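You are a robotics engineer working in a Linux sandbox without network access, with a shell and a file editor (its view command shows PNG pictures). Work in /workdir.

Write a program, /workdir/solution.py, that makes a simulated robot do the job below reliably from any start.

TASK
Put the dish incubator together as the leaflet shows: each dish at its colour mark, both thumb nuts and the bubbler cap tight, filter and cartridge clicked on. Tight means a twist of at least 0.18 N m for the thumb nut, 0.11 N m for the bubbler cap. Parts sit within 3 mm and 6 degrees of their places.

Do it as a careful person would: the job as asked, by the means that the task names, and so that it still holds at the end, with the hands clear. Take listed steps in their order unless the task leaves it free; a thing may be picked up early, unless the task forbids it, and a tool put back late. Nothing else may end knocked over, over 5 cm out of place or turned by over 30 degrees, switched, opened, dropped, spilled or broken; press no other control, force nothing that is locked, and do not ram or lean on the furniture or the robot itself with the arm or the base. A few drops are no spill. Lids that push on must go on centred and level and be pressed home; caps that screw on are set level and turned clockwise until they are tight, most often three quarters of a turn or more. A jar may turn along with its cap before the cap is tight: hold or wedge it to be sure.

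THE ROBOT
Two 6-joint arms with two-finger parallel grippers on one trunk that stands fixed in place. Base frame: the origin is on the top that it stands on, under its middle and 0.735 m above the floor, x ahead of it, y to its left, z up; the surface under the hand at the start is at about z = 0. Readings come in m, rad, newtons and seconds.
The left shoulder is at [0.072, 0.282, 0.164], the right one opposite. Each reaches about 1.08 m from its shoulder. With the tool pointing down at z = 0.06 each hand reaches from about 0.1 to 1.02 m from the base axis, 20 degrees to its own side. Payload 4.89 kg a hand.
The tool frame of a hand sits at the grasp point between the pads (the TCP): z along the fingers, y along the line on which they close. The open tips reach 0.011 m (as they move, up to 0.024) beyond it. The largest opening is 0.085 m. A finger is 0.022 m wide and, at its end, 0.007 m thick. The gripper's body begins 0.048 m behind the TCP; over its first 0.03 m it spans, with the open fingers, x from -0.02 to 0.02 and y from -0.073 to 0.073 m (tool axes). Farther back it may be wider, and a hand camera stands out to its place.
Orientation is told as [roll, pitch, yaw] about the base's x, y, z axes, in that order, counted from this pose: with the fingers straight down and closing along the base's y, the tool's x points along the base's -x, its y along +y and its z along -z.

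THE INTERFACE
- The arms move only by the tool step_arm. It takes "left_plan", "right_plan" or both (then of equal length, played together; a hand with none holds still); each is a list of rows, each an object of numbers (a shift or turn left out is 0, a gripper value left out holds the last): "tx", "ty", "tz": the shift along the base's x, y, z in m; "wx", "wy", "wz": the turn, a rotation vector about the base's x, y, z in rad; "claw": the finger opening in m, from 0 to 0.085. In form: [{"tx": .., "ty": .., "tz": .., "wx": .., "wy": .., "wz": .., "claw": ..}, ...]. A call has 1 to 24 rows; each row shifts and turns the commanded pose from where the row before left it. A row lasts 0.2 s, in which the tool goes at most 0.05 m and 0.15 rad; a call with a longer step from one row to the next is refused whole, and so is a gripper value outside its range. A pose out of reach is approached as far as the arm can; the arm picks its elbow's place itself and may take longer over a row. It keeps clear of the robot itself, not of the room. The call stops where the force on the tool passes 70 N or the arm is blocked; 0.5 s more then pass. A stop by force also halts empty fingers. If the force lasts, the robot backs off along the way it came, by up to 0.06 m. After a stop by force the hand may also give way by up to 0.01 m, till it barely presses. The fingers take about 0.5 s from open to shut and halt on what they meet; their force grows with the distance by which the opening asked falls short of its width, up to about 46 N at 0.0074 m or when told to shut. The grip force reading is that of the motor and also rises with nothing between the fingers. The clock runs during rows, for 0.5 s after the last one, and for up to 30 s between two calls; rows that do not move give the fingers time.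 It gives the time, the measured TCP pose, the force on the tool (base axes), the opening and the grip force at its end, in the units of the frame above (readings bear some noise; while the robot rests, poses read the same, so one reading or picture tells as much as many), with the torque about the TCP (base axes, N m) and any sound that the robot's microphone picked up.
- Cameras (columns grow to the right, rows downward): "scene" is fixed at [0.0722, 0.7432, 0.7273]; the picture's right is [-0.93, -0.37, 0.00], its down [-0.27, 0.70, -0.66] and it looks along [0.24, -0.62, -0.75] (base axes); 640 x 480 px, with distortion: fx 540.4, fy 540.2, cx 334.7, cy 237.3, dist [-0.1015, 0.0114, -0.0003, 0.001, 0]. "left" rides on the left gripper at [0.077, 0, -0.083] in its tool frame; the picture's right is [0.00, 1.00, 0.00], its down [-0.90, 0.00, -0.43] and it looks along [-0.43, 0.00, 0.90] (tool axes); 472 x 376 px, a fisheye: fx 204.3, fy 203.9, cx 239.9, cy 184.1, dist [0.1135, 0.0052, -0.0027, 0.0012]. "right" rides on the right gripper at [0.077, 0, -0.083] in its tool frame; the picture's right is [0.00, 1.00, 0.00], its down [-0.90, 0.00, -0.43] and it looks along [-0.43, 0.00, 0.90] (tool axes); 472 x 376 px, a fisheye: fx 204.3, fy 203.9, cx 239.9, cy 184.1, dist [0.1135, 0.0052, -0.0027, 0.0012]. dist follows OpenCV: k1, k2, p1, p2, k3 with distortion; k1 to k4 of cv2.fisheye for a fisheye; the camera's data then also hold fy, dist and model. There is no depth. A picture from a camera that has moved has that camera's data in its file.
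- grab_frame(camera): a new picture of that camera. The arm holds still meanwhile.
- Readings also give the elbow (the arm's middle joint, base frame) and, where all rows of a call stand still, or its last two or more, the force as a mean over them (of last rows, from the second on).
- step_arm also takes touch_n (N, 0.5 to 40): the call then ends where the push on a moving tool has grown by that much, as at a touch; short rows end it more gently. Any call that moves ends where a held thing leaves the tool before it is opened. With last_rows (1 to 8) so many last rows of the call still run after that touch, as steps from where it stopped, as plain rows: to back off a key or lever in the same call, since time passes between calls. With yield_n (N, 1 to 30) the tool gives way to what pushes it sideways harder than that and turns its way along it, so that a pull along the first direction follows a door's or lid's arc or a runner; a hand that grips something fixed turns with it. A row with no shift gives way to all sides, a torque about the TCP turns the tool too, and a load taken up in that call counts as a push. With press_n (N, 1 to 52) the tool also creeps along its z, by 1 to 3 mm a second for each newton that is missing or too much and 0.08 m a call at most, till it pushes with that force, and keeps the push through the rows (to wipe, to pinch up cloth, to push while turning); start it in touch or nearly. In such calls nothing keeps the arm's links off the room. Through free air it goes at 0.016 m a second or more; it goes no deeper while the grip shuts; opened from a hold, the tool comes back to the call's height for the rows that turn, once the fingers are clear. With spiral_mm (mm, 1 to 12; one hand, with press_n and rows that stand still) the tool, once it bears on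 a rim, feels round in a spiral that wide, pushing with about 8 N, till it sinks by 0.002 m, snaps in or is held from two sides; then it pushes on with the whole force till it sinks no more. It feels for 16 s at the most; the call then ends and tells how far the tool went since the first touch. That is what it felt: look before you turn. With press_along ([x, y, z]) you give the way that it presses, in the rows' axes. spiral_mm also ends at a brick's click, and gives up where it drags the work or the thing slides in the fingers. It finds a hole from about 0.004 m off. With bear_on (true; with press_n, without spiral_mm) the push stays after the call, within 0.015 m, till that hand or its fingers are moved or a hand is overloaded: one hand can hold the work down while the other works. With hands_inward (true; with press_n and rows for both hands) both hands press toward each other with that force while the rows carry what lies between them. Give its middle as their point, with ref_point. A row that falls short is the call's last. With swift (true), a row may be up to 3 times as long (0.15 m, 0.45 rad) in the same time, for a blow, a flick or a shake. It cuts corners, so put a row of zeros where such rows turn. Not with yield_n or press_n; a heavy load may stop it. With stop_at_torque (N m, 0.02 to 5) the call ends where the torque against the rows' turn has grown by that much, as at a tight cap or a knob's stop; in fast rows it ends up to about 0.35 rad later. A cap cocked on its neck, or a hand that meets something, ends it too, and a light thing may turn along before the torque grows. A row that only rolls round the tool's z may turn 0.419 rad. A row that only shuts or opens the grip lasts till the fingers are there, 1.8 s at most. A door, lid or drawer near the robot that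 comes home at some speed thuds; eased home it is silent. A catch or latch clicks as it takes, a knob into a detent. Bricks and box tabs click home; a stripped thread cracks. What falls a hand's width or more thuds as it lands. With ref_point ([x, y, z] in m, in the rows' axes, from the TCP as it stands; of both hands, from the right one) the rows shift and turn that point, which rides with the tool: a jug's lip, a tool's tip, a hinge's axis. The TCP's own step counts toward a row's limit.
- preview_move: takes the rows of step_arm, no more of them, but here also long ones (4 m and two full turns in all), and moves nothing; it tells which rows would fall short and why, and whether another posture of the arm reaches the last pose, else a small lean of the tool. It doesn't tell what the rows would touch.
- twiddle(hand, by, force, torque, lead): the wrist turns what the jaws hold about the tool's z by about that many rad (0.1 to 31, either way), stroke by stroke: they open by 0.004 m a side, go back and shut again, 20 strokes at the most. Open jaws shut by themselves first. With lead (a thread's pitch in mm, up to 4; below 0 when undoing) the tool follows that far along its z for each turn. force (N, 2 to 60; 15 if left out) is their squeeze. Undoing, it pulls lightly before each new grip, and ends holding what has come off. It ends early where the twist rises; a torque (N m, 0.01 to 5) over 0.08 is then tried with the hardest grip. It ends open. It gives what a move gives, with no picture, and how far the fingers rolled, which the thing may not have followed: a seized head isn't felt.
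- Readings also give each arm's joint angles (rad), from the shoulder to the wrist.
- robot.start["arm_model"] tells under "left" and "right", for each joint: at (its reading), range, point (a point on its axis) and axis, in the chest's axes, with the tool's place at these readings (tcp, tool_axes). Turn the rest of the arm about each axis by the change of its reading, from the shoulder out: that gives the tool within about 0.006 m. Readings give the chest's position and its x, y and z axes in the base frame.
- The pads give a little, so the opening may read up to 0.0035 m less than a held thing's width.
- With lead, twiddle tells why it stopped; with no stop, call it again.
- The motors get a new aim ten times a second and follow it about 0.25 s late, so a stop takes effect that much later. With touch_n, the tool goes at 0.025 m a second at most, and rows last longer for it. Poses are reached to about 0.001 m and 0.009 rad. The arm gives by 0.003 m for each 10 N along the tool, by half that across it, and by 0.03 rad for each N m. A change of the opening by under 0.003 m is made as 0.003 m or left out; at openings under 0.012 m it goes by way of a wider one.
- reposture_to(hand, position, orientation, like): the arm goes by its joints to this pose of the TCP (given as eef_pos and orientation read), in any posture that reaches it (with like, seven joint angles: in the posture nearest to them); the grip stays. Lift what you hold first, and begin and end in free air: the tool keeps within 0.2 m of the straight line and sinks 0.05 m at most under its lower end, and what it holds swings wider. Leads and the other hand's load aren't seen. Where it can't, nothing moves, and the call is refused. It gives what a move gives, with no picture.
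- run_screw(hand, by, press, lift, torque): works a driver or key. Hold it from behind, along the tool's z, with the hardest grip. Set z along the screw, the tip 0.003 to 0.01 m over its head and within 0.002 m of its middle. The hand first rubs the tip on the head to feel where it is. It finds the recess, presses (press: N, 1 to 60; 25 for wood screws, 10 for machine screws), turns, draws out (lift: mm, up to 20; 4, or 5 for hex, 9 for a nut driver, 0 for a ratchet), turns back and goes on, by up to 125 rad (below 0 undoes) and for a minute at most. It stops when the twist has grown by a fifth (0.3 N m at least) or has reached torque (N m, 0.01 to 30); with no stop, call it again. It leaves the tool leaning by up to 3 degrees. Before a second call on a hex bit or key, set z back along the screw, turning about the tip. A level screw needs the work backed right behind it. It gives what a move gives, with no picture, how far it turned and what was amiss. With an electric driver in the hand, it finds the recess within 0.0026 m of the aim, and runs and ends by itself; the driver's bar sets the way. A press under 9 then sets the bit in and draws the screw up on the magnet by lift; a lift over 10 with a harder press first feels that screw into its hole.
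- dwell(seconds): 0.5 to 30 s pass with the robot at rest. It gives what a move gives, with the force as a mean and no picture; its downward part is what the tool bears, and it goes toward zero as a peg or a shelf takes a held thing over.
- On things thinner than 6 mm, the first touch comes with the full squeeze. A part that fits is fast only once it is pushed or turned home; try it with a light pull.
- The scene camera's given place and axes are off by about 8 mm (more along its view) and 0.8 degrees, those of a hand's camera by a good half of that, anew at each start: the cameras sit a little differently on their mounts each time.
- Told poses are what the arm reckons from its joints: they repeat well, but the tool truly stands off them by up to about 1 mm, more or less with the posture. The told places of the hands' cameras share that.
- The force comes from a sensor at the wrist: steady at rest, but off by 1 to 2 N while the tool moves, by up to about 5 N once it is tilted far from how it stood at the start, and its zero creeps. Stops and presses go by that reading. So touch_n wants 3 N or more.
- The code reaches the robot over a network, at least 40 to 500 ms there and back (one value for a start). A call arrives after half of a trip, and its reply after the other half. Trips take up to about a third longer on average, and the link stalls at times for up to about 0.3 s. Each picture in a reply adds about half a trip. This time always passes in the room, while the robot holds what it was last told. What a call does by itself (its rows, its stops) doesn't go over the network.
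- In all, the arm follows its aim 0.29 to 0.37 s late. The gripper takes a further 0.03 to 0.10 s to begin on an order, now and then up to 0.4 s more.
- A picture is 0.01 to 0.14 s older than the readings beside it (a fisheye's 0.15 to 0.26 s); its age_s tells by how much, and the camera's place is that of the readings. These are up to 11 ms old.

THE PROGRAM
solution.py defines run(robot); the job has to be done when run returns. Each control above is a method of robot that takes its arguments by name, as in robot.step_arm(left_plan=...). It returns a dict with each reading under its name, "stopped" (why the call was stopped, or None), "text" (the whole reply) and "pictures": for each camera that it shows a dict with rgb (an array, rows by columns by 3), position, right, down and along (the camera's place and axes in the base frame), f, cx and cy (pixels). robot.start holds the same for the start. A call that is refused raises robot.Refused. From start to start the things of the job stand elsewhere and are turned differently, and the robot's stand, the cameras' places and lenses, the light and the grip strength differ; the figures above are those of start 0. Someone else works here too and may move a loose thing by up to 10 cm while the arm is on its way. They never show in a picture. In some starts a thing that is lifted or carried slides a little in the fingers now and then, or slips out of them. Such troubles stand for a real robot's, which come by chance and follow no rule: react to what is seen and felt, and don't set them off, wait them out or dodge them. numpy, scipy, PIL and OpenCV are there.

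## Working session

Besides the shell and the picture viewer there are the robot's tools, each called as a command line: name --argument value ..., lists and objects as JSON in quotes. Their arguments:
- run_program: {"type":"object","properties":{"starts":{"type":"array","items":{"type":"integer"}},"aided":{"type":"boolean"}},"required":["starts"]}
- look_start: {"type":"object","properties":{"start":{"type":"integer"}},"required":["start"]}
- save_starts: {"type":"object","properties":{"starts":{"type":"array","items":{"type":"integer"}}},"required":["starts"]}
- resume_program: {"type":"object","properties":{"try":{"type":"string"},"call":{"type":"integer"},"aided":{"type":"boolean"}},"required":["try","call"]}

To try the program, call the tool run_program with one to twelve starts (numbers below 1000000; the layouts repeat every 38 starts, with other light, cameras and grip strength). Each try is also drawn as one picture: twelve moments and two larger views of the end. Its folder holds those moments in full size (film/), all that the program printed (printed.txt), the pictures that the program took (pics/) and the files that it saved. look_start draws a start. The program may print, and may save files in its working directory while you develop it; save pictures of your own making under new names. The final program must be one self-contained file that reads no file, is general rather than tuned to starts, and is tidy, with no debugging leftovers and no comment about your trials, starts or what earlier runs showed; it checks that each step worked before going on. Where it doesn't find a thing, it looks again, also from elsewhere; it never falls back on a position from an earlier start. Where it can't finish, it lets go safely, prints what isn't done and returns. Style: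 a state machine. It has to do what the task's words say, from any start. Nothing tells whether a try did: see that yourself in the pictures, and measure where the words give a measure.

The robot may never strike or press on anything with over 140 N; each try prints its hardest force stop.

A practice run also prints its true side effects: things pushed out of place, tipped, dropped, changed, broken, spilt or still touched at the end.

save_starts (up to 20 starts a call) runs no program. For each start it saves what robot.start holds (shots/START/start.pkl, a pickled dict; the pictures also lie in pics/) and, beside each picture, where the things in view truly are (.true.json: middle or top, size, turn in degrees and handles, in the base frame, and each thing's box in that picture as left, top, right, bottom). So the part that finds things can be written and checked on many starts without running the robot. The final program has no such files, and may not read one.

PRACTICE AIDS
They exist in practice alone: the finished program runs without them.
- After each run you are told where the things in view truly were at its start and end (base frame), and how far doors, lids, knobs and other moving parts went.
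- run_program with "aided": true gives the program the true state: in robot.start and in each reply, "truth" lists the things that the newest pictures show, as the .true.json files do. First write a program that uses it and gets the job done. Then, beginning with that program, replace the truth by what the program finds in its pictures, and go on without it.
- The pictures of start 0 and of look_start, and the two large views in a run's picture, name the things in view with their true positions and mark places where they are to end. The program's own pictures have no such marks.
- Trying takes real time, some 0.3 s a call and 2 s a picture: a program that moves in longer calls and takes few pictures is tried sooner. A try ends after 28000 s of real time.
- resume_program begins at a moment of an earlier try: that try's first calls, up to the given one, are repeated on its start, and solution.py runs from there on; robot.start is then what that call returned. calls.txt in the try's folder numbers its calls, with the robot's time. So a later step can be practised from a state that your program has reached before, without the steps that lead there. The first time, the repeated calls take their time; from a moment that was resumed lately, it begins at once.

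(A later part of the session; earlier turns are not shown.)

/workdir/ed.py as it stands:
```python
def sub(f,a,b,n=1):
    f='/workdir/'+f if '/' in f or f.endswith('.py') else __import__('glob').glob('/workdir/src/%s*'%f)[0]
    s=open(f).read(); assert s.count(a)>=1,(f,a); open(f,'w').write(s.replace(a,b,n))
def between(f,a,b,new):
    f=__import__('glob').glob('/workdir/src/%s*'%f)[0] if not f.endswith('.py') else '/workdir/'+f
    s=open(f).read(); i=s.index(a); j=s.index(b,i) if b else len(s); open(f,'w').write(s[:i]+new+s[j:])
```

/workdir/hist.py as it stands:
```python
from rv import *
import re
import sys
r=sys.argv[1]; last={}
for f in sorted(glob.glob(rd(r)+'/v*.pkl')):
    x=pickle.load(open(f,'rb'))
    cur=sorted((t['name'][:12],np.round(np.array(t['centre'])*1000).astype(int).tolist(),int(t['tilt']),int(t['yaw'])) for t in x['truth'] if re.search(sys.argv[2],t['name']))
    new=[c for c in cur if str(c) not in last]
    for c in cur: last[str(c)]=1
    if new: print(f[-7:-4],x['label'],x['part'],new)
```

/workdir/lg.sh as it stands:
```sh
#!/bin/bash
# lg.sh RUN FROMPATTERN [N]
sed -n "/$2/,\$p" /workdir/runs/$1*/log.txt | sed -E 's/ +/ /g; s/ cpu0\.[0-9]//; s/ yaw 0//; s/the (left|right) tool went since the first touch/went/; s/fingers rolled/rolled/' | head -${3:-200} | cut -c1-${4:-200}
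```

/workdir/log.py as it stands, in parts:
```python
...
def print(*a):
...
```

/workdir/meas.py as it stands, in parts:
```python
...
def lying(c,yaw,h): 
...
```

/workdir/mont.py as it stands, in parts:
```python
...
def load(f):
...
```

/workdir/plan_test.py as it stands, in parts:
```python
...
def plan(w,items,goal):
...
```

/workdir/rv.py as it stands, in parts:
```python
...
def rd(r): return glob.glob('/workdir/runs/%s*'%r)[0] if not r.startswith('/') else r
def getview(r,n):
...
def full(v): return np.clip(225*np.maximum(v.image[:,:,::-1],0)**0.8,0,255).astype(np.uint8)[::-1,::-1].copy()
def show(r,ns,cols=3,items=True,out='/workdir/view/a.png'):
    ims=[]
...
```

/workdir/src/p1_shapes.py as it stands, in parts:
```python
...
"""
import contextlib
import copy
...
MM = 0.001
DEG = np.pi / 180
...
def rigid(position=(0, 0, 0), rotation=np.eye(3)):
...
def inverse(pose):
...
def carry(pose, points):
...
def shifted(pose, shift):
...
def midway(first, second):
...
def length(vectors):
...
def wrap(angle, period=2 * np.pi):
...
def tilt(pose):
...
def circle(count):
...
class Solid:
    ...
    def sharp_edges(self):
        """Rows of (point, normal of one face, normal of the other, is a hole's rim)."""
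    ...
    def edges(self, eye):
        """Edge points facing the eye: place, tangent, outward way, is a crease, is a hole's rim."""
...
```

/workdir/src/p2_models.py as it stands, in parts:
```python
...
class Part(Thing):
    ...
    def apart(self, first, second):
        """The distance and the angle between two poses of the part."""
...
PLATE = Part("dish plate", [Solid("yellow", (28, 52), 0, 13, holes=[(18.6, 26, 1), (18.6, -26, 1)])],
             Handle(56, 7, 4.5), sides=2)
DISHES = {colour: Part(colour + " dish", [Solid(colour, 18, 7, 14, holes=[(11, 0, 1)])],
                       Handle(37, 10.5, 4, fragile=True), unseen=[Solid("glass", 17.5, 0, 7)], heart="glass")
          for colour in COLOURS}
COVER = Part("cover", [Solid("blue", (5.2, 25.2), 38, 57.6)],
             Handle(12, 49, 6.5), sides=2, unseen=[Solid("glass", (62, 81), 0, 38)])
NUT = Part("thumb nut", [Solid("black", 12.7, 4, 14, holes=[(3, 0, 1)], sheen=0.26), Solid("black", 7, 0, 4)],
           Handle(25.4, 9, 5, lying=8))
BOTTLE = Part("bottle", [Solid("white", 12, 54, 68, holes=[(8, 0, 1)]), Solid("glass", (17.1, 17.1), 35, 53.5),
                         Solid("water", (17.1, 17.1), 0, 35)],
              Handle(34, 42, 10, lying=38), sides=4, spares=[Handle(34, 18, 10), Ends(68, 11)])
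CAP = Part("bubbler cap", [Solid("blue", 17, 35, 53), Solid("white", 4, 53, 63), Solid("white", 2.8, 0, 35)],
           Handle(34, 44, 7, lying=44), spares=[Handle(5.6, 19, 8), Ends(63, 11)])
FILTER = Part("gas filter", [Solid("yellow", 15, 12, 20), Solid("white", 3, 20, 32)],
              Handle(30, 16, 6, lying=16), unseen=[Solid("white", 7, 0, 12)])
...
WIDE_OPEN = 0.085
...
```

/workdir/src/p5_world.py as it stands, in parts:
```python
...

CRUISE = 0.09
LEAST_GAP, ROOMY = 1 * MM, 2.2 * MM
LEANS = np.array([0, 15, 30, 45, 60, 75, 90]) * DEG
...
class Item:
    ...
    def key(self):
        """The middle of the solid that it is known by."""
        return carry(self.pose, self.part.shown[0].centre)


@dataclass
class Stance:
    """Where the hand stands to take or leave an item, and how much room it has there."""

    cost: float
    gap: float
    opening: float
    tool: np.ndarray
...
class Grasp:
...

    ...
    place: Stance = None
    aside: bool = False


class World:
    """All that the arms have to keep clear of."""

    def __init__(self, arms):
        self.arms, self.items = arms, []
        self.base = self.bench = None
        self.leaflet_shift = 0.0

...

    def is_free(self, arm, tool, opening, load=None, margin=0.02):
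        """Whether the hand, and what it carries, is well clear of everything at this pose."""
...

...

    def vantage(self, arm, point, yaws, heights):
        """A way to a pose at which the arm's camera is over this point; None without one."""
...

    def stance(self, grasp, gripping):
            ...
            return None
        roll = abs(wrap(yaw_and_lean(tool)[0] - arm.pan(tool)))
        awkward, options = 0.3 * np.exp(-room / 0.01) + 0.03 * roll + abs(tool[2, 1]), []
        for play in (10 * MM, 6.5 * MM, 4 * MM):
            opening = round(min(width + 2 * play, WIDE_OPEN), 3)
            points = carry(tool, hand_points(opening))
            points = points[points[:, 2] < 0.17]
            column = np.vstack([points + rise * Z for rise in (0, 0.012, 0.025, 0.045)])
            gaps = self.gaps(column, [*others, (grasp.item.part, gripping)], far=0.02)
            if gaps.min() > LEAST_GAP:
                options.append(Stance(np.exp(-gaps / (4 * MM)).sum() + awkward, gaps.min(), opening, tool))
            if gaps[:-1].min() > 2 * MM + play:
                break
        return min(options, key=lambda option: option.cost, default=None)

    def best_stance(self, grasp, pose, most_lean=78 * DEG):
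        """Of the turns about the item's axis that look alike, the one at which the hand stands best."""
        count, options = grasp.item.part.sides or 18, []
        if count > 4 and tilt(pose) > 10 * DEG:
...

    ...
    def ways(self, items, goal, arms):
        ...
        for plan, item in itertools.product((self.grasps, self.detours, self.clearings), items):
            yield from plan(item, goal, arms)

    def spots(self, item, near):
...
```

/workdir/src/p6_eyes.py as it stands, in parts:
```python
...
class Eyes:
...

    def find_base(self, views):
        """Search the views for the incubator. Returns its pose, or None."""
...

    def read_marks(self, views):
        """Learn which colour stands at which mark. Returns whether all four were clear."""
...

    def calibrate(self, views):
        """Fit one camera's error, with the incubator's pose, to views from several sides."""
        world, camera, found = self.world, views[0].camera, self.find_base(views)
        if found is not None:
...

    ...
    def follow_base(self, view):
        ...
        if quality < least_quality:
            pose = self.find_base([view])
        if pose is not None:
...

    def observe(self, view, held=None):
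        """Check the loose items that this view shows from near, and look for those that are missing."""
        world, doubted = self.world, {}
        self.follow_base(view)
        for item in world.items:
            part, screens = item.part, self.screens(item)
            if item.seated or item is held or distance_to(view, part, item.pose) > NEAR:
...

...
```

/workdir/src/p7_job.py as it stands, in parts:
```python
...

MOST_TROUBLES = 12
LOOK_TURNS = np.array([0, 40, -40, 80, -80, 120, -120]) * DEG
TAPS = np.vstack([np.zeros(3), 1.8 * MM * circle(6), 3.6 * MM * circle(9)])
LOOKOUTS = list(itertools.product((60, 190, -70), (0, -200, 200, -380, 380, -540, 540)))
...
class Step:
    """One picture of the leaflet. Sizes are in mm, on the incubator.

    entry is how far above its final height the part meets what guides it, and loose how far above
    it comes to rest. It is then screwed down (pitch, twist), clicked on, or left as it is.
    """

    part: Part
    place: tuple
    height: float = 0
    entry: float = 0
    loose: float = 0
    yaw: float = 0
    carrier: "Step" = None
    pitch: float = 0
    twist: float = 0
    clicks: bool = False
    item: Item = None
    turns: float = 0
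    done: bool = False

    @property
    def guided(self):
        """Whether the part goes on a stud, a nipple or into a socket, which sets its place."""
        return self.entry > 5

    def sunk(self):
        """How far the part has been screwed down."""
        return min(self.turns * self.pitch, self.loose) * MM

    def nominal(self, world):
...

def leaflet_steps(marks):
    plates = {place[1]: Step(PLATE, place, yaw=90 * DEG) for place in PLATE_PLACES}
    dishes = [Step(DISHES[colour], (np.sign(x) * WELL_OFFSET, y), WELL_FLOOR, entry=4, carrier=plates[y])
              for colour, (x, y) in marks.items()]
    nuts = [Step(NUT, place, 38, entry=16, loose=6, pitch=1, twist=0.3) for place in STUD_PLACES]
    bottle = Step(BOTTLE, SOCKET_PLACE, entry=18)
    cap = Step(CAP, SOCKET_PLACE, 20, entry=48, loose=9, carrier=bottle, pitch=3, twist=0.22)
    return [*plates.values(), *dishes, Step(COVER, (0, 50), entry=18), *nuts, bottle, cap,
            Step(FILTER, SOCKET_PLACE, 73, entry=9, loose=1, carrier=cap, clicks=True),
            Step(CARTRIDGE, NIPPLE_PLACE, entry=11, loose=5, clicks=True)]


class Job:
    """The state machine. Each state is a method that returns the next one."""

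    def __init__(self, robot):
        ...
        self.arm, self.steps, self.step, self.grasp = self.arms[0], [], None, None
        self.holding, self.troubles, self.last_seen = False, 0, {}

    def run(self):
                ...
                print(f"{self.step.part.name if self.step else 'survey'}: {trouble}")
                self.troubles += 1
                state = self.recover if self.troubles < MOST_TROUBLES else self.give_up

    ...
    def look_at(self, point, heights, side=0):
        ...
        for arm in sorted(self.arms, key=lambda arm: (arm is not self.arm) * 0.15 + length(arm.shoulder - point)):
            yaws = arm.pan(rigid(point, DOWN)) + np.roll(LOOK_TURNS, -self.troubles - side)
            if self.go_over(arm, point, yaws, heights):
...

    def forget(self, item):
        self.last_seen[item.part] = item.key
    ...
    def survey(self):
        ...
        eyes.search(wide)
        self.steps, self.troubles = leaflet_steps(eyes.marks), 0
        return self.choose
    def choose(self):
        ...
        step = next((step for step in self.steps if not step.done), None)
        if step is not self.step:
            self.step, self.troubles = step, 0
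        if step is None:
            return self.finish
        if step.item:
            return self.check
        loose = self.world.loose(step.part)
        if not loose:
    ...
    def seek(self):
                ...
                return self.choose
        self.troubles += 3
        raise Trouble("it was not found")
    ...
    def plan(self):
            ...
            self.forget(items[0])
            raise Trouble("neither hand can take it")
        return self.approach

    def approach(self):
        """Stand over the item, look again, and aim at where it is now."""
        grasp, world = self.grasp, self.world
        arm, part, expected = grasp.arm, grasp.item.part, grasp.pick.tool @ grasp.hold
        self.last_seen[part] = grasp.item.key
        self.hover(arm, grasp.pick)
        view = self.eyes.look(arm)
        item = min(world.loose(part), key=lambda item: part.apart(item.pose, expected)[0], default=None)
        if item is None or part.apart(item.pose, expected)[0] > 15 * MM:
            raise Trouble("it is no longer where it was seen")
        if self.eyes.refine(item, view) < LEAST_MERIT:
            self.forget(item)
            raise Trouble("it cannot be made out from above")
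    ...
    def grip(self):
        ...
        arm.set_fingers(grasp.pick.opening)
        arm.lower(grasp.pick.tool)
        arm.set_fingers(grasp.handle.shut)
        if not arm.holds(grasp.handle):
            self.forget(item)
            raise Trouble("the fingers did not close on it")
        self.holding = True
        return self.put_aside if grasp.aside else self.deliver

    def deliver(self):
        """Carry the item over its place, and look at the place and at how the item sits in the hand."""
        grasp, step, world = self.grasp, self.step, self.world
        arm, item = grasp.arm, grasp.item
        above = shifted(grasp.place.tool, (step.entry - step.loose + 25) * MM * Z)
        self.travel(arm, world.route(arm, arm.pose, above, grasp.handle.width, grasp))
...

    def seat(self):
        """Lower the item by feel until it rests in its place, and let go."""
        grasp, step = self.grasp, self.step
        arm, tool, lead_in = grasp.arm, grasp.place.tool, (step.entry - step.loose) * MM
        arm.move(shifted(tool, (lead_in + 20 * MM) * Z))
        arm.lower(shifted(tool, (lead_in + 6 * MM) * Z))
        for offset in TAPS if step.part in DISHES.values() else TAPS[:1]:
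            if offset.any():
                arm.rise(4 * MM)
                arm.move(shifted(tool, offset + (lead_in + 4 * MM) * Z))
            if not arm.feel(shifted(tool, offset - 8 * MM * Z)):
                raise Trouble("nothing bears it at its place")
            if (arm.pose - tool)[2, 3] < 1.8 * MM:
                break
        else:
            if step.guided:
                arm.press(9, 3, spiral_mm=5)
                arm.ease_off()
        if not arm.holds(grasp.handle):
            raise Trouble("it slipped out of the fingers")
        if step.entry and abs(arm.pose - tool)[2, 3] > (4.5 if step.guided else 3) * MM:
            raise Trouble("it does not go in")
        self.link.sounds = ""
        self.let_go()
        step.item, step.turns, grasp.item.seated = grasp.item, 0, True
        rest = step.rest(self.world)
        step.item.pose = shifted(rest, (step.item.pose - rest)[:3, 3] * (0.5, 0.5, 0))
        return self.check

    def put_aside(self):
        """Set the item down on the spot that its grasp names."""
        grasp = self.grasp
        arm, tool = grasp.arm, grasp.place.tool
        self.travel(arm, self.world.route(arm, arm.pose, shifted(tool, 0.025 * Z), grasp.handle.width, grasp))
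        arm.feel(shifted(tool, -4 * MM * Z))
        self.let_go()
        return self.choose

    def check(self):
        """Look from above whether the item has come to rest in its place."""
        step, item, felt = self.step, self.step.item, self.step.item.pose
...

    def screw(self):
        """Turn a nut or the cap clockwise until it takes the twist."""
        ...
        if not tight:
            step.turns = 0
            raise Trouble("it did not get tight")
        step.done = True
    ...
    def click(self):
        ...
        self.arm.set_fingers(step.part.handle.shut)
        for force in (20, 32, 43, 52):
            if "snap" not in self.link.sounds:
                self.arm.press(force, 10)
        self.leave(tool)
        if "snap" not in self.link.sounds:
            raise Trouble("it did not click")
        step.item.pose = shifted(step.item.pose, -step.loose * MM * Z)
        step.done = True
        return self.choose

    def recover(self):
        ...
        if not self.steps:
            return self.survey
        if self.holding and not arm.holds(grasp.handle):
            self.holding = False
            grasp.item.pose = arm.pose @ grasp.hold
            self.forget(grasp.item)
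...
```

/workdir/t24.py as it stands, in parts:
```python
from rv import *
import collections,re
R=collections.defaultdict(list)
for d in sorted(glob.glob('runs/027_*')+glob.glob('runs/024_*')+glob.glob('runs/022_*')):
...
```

```bash
cd /workdir && grep -h "settle dish plate" runs/02[47]*/log.txt | grep -v "tilt 0/0" | head; cp -r src src_v3 && cat > e2.py <<'E'
from ed import *
# A: routes
between('p5','    def is_free(','    def vantage(','''    def is_free(self, arm, tool, opening, load=None):
        """Whether the hand, and what it carries, is well clear of everything at this pose."""
        points, margin = carry(tool, hand_points(round(opening, 3))), MARGIN
        if load:
            points, margin = np.vstack([points, carry(tool @ load.hold, load.item.part.skin)]), load.margin
        clear = points[:, 2].min() > CRUISE and self.gaps(points, self.obstacles(load and load.item)).min() > margin
        return clear and self.arm_room(arm, tool, points) >= 0

    def route(self, arm, start, goal, opening, load=None):
        """The lowest free way that goes straight up, across and straight down; None without one."""
        ceilings = sorted({0.3, max(0.3, start[2, 3], goal[2, 3])})
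        for ceiling, height in itertools.product(ceilings, np.arange(0.11, 0.42, 0.03)):
            above = [rigid((*pose[:2, 3], np.clip(pose[2, 3], height, max(height, ceiling))), pose[:3, :3])
                     for pose in (start, goal)]
            across = [above[0], *arm.sweep(*above)]
            if all(self.is_free(arm, tool, opening, load) for tool in across[::-1]):
                return line(start, above[0]) + across[1:] + line(above[1], goal)
        return None

''')
sub('p5','CRUISE = 0.09\n','CRUISE, MARGIN = 0.09, 0.02\n')
sub('p5','''    aside: bool = False
''','''    aside: bool = False

    @property
    def margin(self):
        """The room to leave round the load. What is only put aside may hang askew."""
        return MARGIN + 0.25 * self.item.part.bound * self.aside
''')
sub('p5','''        return carry(self.pose, self.part.shown[0].centre)


@dataclass
class Stance''','''        return carry(self.pose, self.part.shown[0].centre)

    @property
    def perched(self):
        """Whether it is a flat part that leans on something, so that its tilt is unsure."""
        return not self.part.can_lie and tilt(self.pose) > 2 * DEG and self.pose[2, 3] > BOARD_TOP + 2 * MM


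@dataclass
class Stance''')
sub('p5','''            yield from plan(item, goal, arms)
''','''            if not (item.perched and plan == self.grasps):
                yield from plan(item, goal, arms)
''')
# F: bumps
sub('p5','''        self.arms, self.items = arms, []
''','''        self.arms, self.items = arms, []
        self.bumps = []  # tool poses at which a hand met something
''')
between('p5','        roll = abs(wrap(yaw_and_lean(tool)[0]','    def best_stance(','''        roll = abs(wrap(yaw_and_lean(tool)[0] - arm.pan(tool)))
        bumps = sum(np.allclose(tool, bump, atol=(0.2, 0.2, 0.2, 5 * MM)) for bump in self.bumps)
        awkward, options = 0.3 * np.exp(-room / 0.01) + 0.03 * roll + abs(tool[2, 1]) + 2 * bumps, []
        for play in (10 * MM, 6.5 * MM, 4 * MM, 2.5 * MM):
            opening = round(min(width + 2 * play, WIDE_OPEN), 3)
            points = carry(tool, hand_points(opening))
            points = points[points[:, 2] < 0.17]
            column = np.vstack([points + rise * Z for rise in (0, 0.012, 0.025, 0.045)])
            gaps = self.gaps(column, [*others, (grasp.item.part, gripping)], far=0.02)
            if gaps.min() > LEAST_GAP:
                cost = np.exp(-gaps / (4 * MM)).sum() + awkward
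                options.append(Stance(cost, LEAST_GAP if bumps else gaps.min(), opening, tool))
            if gaps[:-1].min() > 2 * MM + play:
                break
        return min(options, key=lambda option: option.cost, default=None)

''')
# B: base near the known pose; holder
between('p6','    def find_base(','    def read_marks(','''    def find_base(self, views, near=None):
        """Search the views for the incubator, anywhere or near a pose. Returns its pose, or None."""
        best, (solids, best_quality) = None, self.landmarks()
        for view in views:
            for guess in self.base_guesses(view):
                if near is not None and not np.allclose(guess, near, atol=(0.7, 0.7, 0.7, 0.12)):
                    continue
                reach = max(3, 12 * MM * view.focal[0] / length(view.eye - guess[:3, 3]))
                pose, quality = fit(solids, guess, [view], on_the_flat(10 * MM, 5 * DEG), np.geomspace(reach, 1.5, 5))
                if quality > best_quality:
                    best, best_quality = pose, quality
        return best

''')
sub('p6','views[0].camera, self.find_base(views)','views[0].camera, self.find_base(views, self.world.base)')
sub('p6','self.find_base([view])','self.find_base([view], world.base)')
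sub('p6','''    def observe(self''','''    def follow_holder(self, view):
        """Correct the board's place by the holder on it, where the view shows that well."""
        world, screens = self.world, [screen for screen in self.screens() if screen[0] is not HOLDER]
        outline = carry(world.bench, HOLDER.sharp_edges()[:, :3] + HOLDER.centre)
        if length(view.eye - outline.mean(0)) < 0.24 and view.sees(outline, screens).mean() > 0.7:
            pose, quality = fit([HOLDER], world.bench, [view], on_the_flat(3 * MM, 1e-5), screens=screens)
            if quality > 0.5:
                world.bench = pose

    def observe(self''')
sub('p6','''        self.follow_base(view)
''','''        self.follow_base(view)
        self.follow_holder(view)
''')
# C, D: seat, review
sub('p7','TAPS = np.vstack([np.zeros(3), 1.8 * MM * circle(6), 3.6 * MM * circle(9)])',
 'TAPS = np.vstack([radius * MM * circle(count) for radius, count in [(0, 1), (1.7, 6), (0.6, 2), (3.3, 9), (0.9, 3)]])')
between('p7','    """One picture of the leaflet.','    def sunk(','''    """One picture of the leaflet. Sizes are in mm, on the incubator.

    The part comes to rest loose above its final height, and is then screwed down (pitch, twist),
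    clicked on, or left as it is. On its way to that rest it meets what guides it at the height
    entry, and rim is the lowest height at which it can stick. The carrier is the step that it rests
    on, and covered are the steps that cannot be put right after it.
    """

    part: Part
    place: tuple
    height: float = 0
    loose: float = 0
    entry: float = 0
    rim: float = 0
    yaw: float = 0
    carrier: "Step" = None
    covered: tuple = ()
    pitch: float = 0
    twist: float = 0
    item: Item = None
    turns: float = 0
    done: bool = False

    @property
    def guided(self):
        """Whether the part goes on a stud, a nipple or into a socket, which sets its place."""
        return self.entry > 5

''')
sub('p7','@dataclass\nclass Step','@dataclass(eq=False)\nclass Step')
between('p7','def leaflet_steps(','class Job','''def leaflet_steps(marks):
    plates = {place[1]: Step(PLATE, place, entry=3, rim=3, yaw=90 * DEG) for place in PLATE_PLACES}
    dishes = [Step(DISHES[colour], (np.sign(x) * WELL_OFFSET, y), WELL_FLOOR, entry=4, rim=4, carrier=plates[y])
              for colour, (x, y) in marks.items()]
    cover = Step(COVER, (0, 50), entry=18, rim=16, covered=(*plates.values(), *dishes))
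    nuts = [Step(NUT, place, 38, loose=6, entry=10, rim=9, pitch=1, twist=0.3) for place in STUD_PLACES]
    bottle = Step(BOTTLE, SOCKET_PLACE, entry=18, rim=16)
    cap = Step(CAP, SOCKET_PLACE, 20, loose=9, entry=39, rim=4, carrier=bottle, pitch=3, twist=0.22)
    return [*cover.covered, cover, *nuts, bottle, cap,
            Step(FILTER, SOCKET_PLACE, 73, loose=1, entry=8, rim=8, carrier=cap),
            Step(CARTRIDGE, NIPPLE_PLACE, loose=5, entry=6, rim=6)]


''')
sub('p7','''        self.holding, self.troubles, self.last_seen = False, 0, {}''','''        self.holding, self.troubles, self.last_seen, self.in_doubt = False, 0, {}, ()''')
sub('p7','''    def forget(self, item):''','''    def tries(self):
        """Try to get the held item in, at its place and round it. Yields how high it stands each time."""
        step, arm, tool = self.step, self.grasp.arm, self.grasp.place.tool
        for offset in TAPS:
            arm.move(shifted(tool, offset + (arm.pose - tool)[2, 3] * Z))
            if not arm.feel(shifted(tool, offset - 5 * MM * Z)):
                raise Trouble("nothing bears it at its place")
            yield (arm.pose - tool)[2, 3]
            pushes = [{}] if offset.any() else [{}, {"spiral_mm": 5}]
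            for options in pushes if step.guided else ():
                arm.press(9, 4, **options)
                yield (arm.pose - tool)[2, 3]
            arm.ease_off()
            arm.rise((step.rim + 3) * MM)

    def sits_right(self, step, view):
        """Whether the view shows the step's item in its place; if so, its pose is corrected."""
        item, before = step.item, step.item.pose
        if not view or not self.eyes.settle(item, view, on_the_flat(3 * MM, 5 * DEG)):
            return False
        shift, swing = item.part.apart(item.pose, shifted(step.rest(self.world), -step.sunk() * Z))
        right = shift < (4.5 if step.guided else 2.3) * MM and swing < (8 if step.guided else 4) * DEG
        item.pose = before if not right else midway(before, item.pose) if step.guided or step.done else item.pose
        return right

    def undo(self, step):
        """Count the step's item as loose again, and so what rests on it."""
        for each in self.steps:
            if each.item and step in (each, each.carrier):
                each.item.seated, each.item.distance = False, np.inf
                each.item, each.done = None, False

    def forget(self, item):''')
sub('p7','''        if step is not self.step:
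            self.step, self.troubles = step, 0
        if step is None:
            return self.finish
''','''        if step is None:
            return self.finish
        if step is not self.step:
            self.step, self.troubles, self.in_doubt = step, 0, step.covered
''')
sub('p7','''            raise Trouble("neither hand can take it")
        return self.approach
''','''            raise Trouble("neither hand can take it")
        return self.review if self.in_doubt and not self.grasp.aside else self.approach

    def review(self):
        """Look whether the parts that this step builds on are still in their places."""
        steps, self.in_doubt = self.in_doubt, ()
        for side in (0, 3, 4):
            view = self.look_at(np.mean([step.item.key for step in steps], axis=0), (0.17, 0.2, 0.24), side)
            steps = [step for step in steps if not self.sits_right(step, view)]
            if not steps:
                return self.choose
        for step in steps:
            self.undo(step)
        raise Trouble(f"the {steps[0].part.name} has left its place")
''')
sub('p7','''        arm.lower(grasp.pick.tool)
        arm.set_fingers(grasp.handle.shut)''','''        try:
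            arm.lower(grasp.pick.tool)
        except Trouble:
            self.world.bumps.append(grasp.pick.tool)
            raise
        arm.set_fingers(grasp.handle.shut)''')
sub('p7','''"""Carry the item over its place, and look at the place and at how the item sits in the hand."""''','''"""Carry the item over its place, and look at the place from there."""''')
sub('p7','(step.entry - step.loose + 25)','(step.entry + 25)')
between('p7','    def seat(self):','    def screw(self):','''    def seat(self):
        """Lower the item by feel until it rests in its place, and let go.

        It may have slid down in the fingers, so a touch well under the highest one counts as well.
        """
        grasp, step = self.grasp, self.step
        highest = step.rim * MM
        grasp.arm.move(shifted(grasp.place.tool, (step.entry + 20) * MM * Z))
        for height in self.tries():
            highest = max(highest, height)
            if not grasp.arm.holds(grasp.handle):
                raise Trouble("it slipped out of the fingers")
            if height < min(highest - step.rim / 2 * MM, MOST_SLIDE):
                break
        else:
            raise Trouble("it does not go in")
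        self.let_go()
        step.item, step.turns, grasp.item.seated = grasp.item, 0, True
        rest = step.rest(self.world)
        step.item.pose = shifted(rest, (step.item.pose - rest)[:3, 3] * (0.5, 0.5, 0))
        return self.check

    def put_aside(self):
        """Set the item down on the spot that its grasp names."""
        grasp = self.grasp
        arm, above = grasp.arm, shifted(grasp.place.tool, grasp.margin * Z)
        self.travel(arm, self.world.route(arm, arm.pose, above, grasp.handle.width, grasp))
        arm.feel(shifted(grasp.place.tool, -6 * MM * Z))
        self.let_go()
        return self.choose

    def check(self):
        """Look from above whether the item has come to rest in its place."""
        step, item = self.step, self.step.item
        if step.loose or length(yaw_and_lean(self.arm.pose)[1]) > 20 * DEG:
            self.stand_over(item)
        views = (self.look_at(item.key, (0.2, 0.24), side) if side else self.eyes.look(self.arm) for side in (0, 3, 4))
        if not any(self.sits_right(step, view) for view in views):
            self.undo(step)
            raise Trouble("it does not sit right")
        step.done = not step.loose
        return self.choose if step.done else self.screw if step.pitch else self.click

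''')
sub('p7','MOST_TROUBLES = 12\n','MOST_TROUBLES = 12\nMOST_SLIDE = 16 * MM\n')
sub('p7','''        self.holding = True
''','''        self.holding, self.link.sounds = True, ""
''')
sub('p7','''            return self.survey
        if self.holding and''','''            return self.survey
        carrier = self.step.carrier
        self.in_doubt = self.step.covered or ([carrier] if carrier and self.holding and not carrier.loose else ())
        if self.holding and''')
E
python3 e2.py && sed -n 1,60p src/p1*.py | grep -n "def circle" -A4; cat dev.py truthworld.py | head -70
```

```text
import pickle,glob,json,os,time
for _f in sorted(glob.glob('/workdir/src/p*.py')): exec(compile(open(_f).read(),_f,'exec'))
from viz import overlay,sheet
class FakeLink:
    def __init__(s,start):
        s.robot=s; s.start=start; s.reading=dict(start)
def fake(n=0): return FakeLink(pickle.load(open(f'/workdir/shots/{n}/start.pkl','rb')))
NAMES={'dish plate':PLATE,'chamber cover':COVER,'thumb nut':NUT,'humidifier bottle':BOTTLE,'bubbler cap':CAP,'gas filter':FILTER,'carbon cartridge':CARTRIDGE,**{c+' culture dish':DISHES[c] for c in COLOURS}}
def truth_pose(t):
    part=NAMES[t['name']]; h=t['size'][2]; c=np.array(t['centre'])
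    if t['tilt']>25: R=turn(Z*t['yaw']*DEG)@turn(Y*t['tilt']*DEG)
    else: R=turn(Z*(t['yaw']-(90 if part is COVER else 0))*DEG)
    p=c-R[:,2]*h/2
    if t['tilt']==0: p[2]=t['foot_top_z'][0]
    return rigid(p,R)
def truth_base(T):
    b=[t for t in T if t['name']=='incubator kit board'][0]
    R=turn(Z*(b['yaw']+90)*DEG); p=np.array(b['centre'])-R@np.array([.072,-.002,0]); p[2]=.048
    return rigid(p,R)
def truth_items(T): return [Item(NAMES[t['name']],truth_pose(t)) for t in T if t['name'] in NAMES]
```

```bash
cd /workdir && cat > e3.py <<'E'
from ed import *
sub('p7','Step(PLATE, place, entry=3, rim=3, yaw','Step(PLATE, place, entry=4, rim=13, yaw')
sub('p7','''        self.holding, self.troubles, self.last_seen, self.in_doubt = False, 0, {}, ()''','''        self.holding, self.last_seen, self.in_doubt = False, {}, ()
        self.troubles = collections.Counter()''')
sub('p7','''                self.troubles += 1
                state = self.recover if self.troubles < MOST_TROUBLES else self.give_up''','''                self.troubles[self.step] += 1
                state = self.recover if self.troubles[self.step] < MOST_TROUBLES else self.give_up''')
sub('p7','-self.troubles - side','-self.troubles[self.step] - side')
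sub('p7','self.steps, self.troubles = leaflet_steps(eyes.marks), 0','self.steps = leaflet_steps(eyes.marks)')
sub('p7','self.step, self.troubles, self.in_doubt = step, 0, step.covered','self.step, self.in_doubt = step, step.covered')
sub('p7','self.troubles += 3','self.troubles[self.step] += 3')
sub('p7','''            step.turns = 0
            raise Trouble("it did not get tight")''','''            self.undo(step)
            raise Trouble("it did not get tight")''')
between('p7','        for force in (20, 32, 43, 52):','        step.item.pose = shifted(step.item.pose, -step.loose','''        for force in (20, 32, 43, 52):
            self.arm.press(force, 10)
            if "snap" in self.link.sounds:
                break
        self.leave(tool)
        if "snap" not in self.link.sounds:
            self.undo(step)
            raise Trouble("it did not click")
''')
sub('p1','import contextlib','import collections\nimport contextlib')
E
python3 e3.py; grep -n "circle" src/p1*.py | head -3; grep -n "troubles" src/p7*; cat > t25.py <<'E'
from rv import *
import collections
for s in (76,77,81,85,87,88,90,103,104,106,111):
    r='027_start%d'%s; last=None
    for f in sorted(glob.glob(rd(r)+'/v*.pkl'))[10:50]:
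        x=pickle.load(open(f,'rb'))
        if x['label']=='check' and x['part'].endswith(' dish'): last=int(f[-7:-4])
    v,w,e=state(r,last); e.follow_base(v); out=[]
    for it in w.items:
        if it.seated:
            p,m=e.judge(it.part,it.pose,[v],e.screens(it),on_the_flat(3*MM,5*DEG)); a=it.part.apart(p,it.pose)
            out.append('%s m%.2f %.1f/%.1f'%(it.part.name[:4],m,a[0]/MM,a[1]/DEG))
    print(s,*out,sep=' | ')
E
python3 t25.py
```

```text
91:def circle(count):
157:            radial = circle(max(8, round(2 * np.pi * self.half[0] / spacing)))
169:            for radial in circle(max(8, round(2 * np.pi * radius / spacing))):
83:        self.troubles = collections.Counter()
92:                self.troubles[self.step] += 1
93:                state = self.recover if self.troubles[self.step] < MOST_TROUBLES else self.give_up
131:            yaws = arm.pan(rigid(point, DOWN)) + np.roll(LOOK_TURNS, -self.troubles[self.step] - side)
270:        self.troubles[self.step] += 3
76 | dish m0.69 0.1/0.2 | dish m0.55 0.1/0.6 | yell m0.95 0.4/0.0 | red  m0.65 0.7/0.0 | blue m0.61 0.4/0.0 | gree m0.77 0.2/0.0
77 | dish m0.57 0.4/0.1 | dish m0.26 0.2/0.5 | yell m0.89 0.5/0.0 | gree m0.68 0.2/0.0 | red  m0.64 0.3/0.0 | blue m0.60 0.3/0.0
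81 | dish m0.64 0.3/0.2 | dish m0.61 0.6/0.1 | red  m0.56 0.3/0.0 | yell m0.92 0.4/0.0 | blue m0.65 0.5/0.0 | gree m0.74 0.1/0.0
85 | dish m0.45 0.3/0.2 | dish m0.46 0.4/0.6 | yell m0.91 0.3/0.0 | blue m0.61 0.2/0.0 | red  m0.65 1.0/0.0 | gree m0.68 0.2/0.0
87 | dish m0.61 0.7/0.4 | dish m0.57 0.4/0.0 | yell m0.96 0.8/0.0 | red  m0.71 0.5/0.0 | gree m0.53 0.5/0.0 | blue m0.67 0.4/0.0
88 | dish m0.54 0.5/0.4 | dish m0.43 0.5/0.5 | yell m0.89 0.5/0.0 | blue m0.56 0.5/0.0 | gree m0.72 0.3/0.0 | red  m0.80 0.6/0.0
90 | dish m0.57 0.4/0.1 | dish m0.56 0.4/0.0 | yell m0.93 0.1/0.0 | red  m0.66 1.5/0.0 | blue m0.58 0.8/0.0 | gree m0.72 0.1/0.0
103 | dish m0.58 0.3/0.3 | dish m0.52 0.2/0.2 | yell m0.93 1.1/0.0 | red  m0.55 0.7/0.0 | blue m0.57 0.5/0.0 | gree m0.68 0.1/0.0
104 | dish m0.69 0.3/0.9 | dish m0.61 0.6/0.4 | yell m0.92 0.3/0.0 | blue m0.52 0.6/0.0 | gree m0.73 0.0/0.0 | red  m0.62 1.0/0.0
106 | dish m0.64 0.7/0.0 | dish m0.49 0.2/0.3 | yell m0.90 1.0/0.0 | blue m0.59 0.8/0.0 | red  m0.62 0.7/0.0 | gree m0.71 0.1/0.0
111 | dish m0.61 0.7/0.9 | dish m0.62 0.3/0.1 | yell m0.93 0.7/0.0 | blue m0.60 0.2/0.0 | red  m0.63 0.8/0.0 | gree m0.71 0.3/0.0
```

```bash
cd /workdir && ./lg.sh 027_start87 'seek  *bottle' 40 150 | grep -v "^ \." | head -30; python3 hist.py 027_start87 bottle; python3 - <<'E'
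from rv import *
r='027_start87'; out=[]
for f in sorted(glob.glob(rd(r)+'/v*.pkl')):
    x=pickle.load(open(f,'rb')); t=[t for t in x['truth'] if 'bottle' in t['name']]
    if t and t[0]['tilt']>80:
        d=length(np.array(x['pic']['position'])-t[0]['centre'])
        if d<.36: out.append((int(f[-7:-4]),round(d,2)))
print(out)
E
```

```text
seek bottle c271 v47 t848 r1731 cpu1.6 
inspect bottle c274 v51 t852 r1737 
plan bottle c275 v52 t852 r1741 cpu1.7 right lean 0/0 gap 6.1/6.1 aside True
approach bottle c278 v52 t859 r1748 err[-2. 0.6 -0.9] tilt 90/90
bottle: it cannot be made out from above
recover bottle c279 v53 t862 r1751 
seek bottle c292 v53 t877 r1774 cpu1.9 
inspect bottle c295 v57 t882 r1781 
seek bottle c316 v58 t908 r1820 cpu3.3 
inspect bottle c319 v65 t913 r1827 
plan bottle c320 v66 t913 r1831 cpu1.7 right lean 0/0 gap 6.1/6.1 aside True
approach bottle c323 v66 t921 r1836 err[ 2. 4.1 -0.9] tilt 90/90
bottle: it is no longer where it was seen
recover bottle c324 v67 t923 r1839 
seek bottle c337 v67 t939 r1864 cpu1.5 
inspect bottle c340 v71 t945 r1874 
seek bottle c358 v72 t969 r1913 cpu2.6 
inspect bottle c361 v78 t975 r1920 
seek bottle c373 v79 t991 r1942 cpu1.7 
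inspect bottle c376 v83 t997 r1952 
seek bottle c388 v84 t1013 r1975 cpu1.7 
inspect bottle c391 v88 t1020 r1982 
seek bottle c403 v89 t1036 r2003 cpu1.7 
inspect bottle c406 v93 t1042 r2012 
plan bottle c408 v94 t1050 r2022 cpu1.8 left lean 15/15 gap 5.9/5.9 aside True
approach bottle c412 v94 t1058 r2031 err[ 1. 4.7 -0.9] tilt 90/90
bottle: it is no longer where it was seen
recover bottle c413 v95 t1061 r2034 
seek bottle c430 v95 t1088 r2074 cpu2.1 
inspect bottle c433 v100 t1091 r2080 
000 survey None [('humidifier b', [504, -352, 18], 90, 83)]
191 inspect bottle [('humidifier b', [290, -219, 26], 90, 90)]
193 deliver bottle [('humidifier b', [237, -116, 126], 0, 93)]
194 check bottle [('humidifier b', [239, -115, 82], 0, 93)]
199 check bubbler cap [('humidifier b', [239, -114, 82], 0, 93)]
200 approach gas filter [('humidifier b', [239, -115, 82], 0, 95)]
[(17, np.float64(0.34)), (21, np.float64(0.33)), (40, np.float64(0.21)), (42, np.float64(0.28)), (45, np.float64(0.21)), (46, np.float64(0.17)), (47, np.float64(0.29)), (48, np.float64(0.31)), (49, np.float64(0.33)), (51, np.float64(0.21)), (52, np.float64(0.17)), (53, np.float64(0.29)), (54, np.float64(0.31)), (55, np.float64(0.34)), (57, np.float64(0.22)), (58, np.float64(0.29)), (59, np.float64(0.31)), (60, np.float64(0.34)), (65, np.float64(0.21)), (66, np.float64(0.17)), (67, np.float64(0.29)), (68, np.float64(0.31)), (69, np.float64(0.33)), (71, np.float64(0.22)), (72, np.float64(0.29)), (73, np.float64(0.31)), (74, np.float64(0.33)), (78, np.float64(0.22)), (79, np.float64(0.29)), (80, np.float64(0.31)), (81, np.float64(0.33)), (83, np.float64(0.21)), (84, np.float64(0.29)), (85, np.float64(0.31)), (86, np.float64(0.33)), (88, np.float64(0.21)), (89, np.float64(0.29)), (90, np.float64(0.31)), (91, np.float64(0.33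)), (93, np.float64(0.21)), (94, np.float64(0.18)), (95, np.float64(0.29)), (96, np.float64(0.3)), (97, np.float64(0.34)), (98, np.float64(0.35)), (99, np.float64(0.36)), (100, np.float64(0.22)), (101, np.float64(0.29)), (102, np.float64(0.3)), (103, np.float64(0.34)), (105, np.float64(0.22)), (106, np.float64(0.29)), (107, np.float64(0.3)), (108, np.float64(0.34)), (109, np.float64(0.36)), (110, np.float64(0.22)), (111, np.float64(0.29)), (112, np.float64(0.3)), (113, np.float64(0.34)), (114, np.float64(0.36)), (115, np.float64(0.22)), (116, np.float64(0.3)), (117, np.float64(0.3)), (118, np.float64(0.34)), (120, np.float64(0.22)), (121, np.float64(0.29)), (122, np.float64(0.3)), (123, np.float64(0.34)), (125, np.float64(0.22)), (126, np.float64(0.3)), (127, np.float64(0.3)), (128, np.float64(0.34)), (130, np.float64(0.22)), (131, np.float64(0.3)), (132, np.float64(0.3)), (133, np.float64(0.34)), (134, np.float64(0.36)), (135, np.float64(0.22)), (136, np.float64(0.3)), (137, np.float64(0.3)), (138, np.float64(0.34)), (139, np.float64(0.36)), (140, np.float64(0.22)), (141, np.float64(0.3)), (142, np.float64(0.3)), (143, np.float64(0.34)), (145, np.float64(0.22)), (146, np.float64(0.3)), (147, np.float64(0.3)), (148, np.float64(0.34)), (150, np.float64(0.22)), (151, np.float64(0.29)), (152, np.float64(0.3)), (153, np.float64(0.34)), (155, np.float64(0.22)), (156, np.float64(0.29)), (157, np.float64(0.3)), (158, np.float64(0.34)), (160, np.float64(0.22)), (161, np.float64(0.29)), (162, np.float64(0.3)), (163, np.float64(0.34)), (164, np.float64(0.36)), (165, np.float64(0.22)), (166, np.float64(0.29)), (167, np.float64(0.3)), (168, np.float64(0.34)), (170, np.float64(0.22)), (171, np.float64(0.3)), (172, np.float64(0.3)), (173, np.float64(0.34)), (175, np.float64(0.22)), (176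, np.float64(0.29)), (177, np.float64(0.3)), (178, np.float64(0.34)), (180, np.float64(0.22)), (181, np.float64(0.29)), (182, np.float64(0.3)), (183, np.float64(0.34)), (185, np.float64(0.22)), (186, np.float64(0.29)), (187, np.float64(0.3)), (188, np.float64(0.34)), (189, np.float64(0.21)), (190, np.float64(0.17)), (191, np.float64(0.2)), (192, np.float64(0.18))]
```

```bash
cd /workdir && cat > crops.py <<'E'
from rv import *
import sys,re
def collect(pat,cond,runs='runs/0*',maxd=.3):
    out=[]
    for f in sorted(glob.glob(runs+'/v*.pkl')):
        x=pickle.load(open(f,'rb'))
        if 'items' not in x or 'white' not in x or x.get('base') is None: continue
        for t in x['truth'] or []:
            if re.search(pat,t['name']) and cond(t):
                d=length(np.array(x['pic']['position'])-t['centre'])
                if d<maxd: out.append((f.split('/')[1],int(f[-7:-4]),float(d),t,np.array(x['tool'])))
    keep=[]
    for o in out:
        if not any(k[0]==o[0] and np.allclose(k[4],o[4],atol=.02) and k[3]['centre']==o[3]['centre'] for k in keep): keep.append(o)
    return keep
def crop(v,c,size=.062,px=230,poses=(),txt=''):
    p=v.project(np.array(c)); r=size*v.focal[0]/length(v.eye-c); g=np.linspace(-r,r,px)
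    P=np.dstack(np.meshgrid(p[0]+g,p[1]+g)); im=np.clip(215*np.maximum(v.colours(P)[:,:,::-1],0)**1.3,0,255).astype(np.uint8).copy()
    for part,pose in poses:
        eye=carry(inverse(pose),v.eye)
        for s in part.shown:
            for q in v.project(carry(pose,s.edges(eye)[::2,:3])): cv2.circle(im,tuple(int(a) for a in (q-p+r)/(2*r)*px),1,(255,0,255),-1)
    cv2.putText(im,txt,(2,12),0,.42,(0,0,255),1); return im
def tile(ims,cols=7):
    while len(ims)%cols: ims.append(ims[0]*0)
    cv2.imwrite('view/a.png',np.vstack([np.hstack(ims[i:i+cols]) for i in range(0,len(ims),cols)]))
E
cat > t26.py <<'E'
from crops import *
K=collect('bottle',lambda t:t['tilt']>5 and t['centre'][2]<.06,'runs/02*',.34); pickle.dump(K,open('view/lying.pkl','wb'))
ims=[crop(getview('/workdir/runs/'+r,n),t['centre'],txt='%s %d d%.2f'%(r[9:],n,d)) for r,n,d,t,_ in K]
print(len(K)); tile(ims[:28])
E
python3 t26.py
```

```text
35
```

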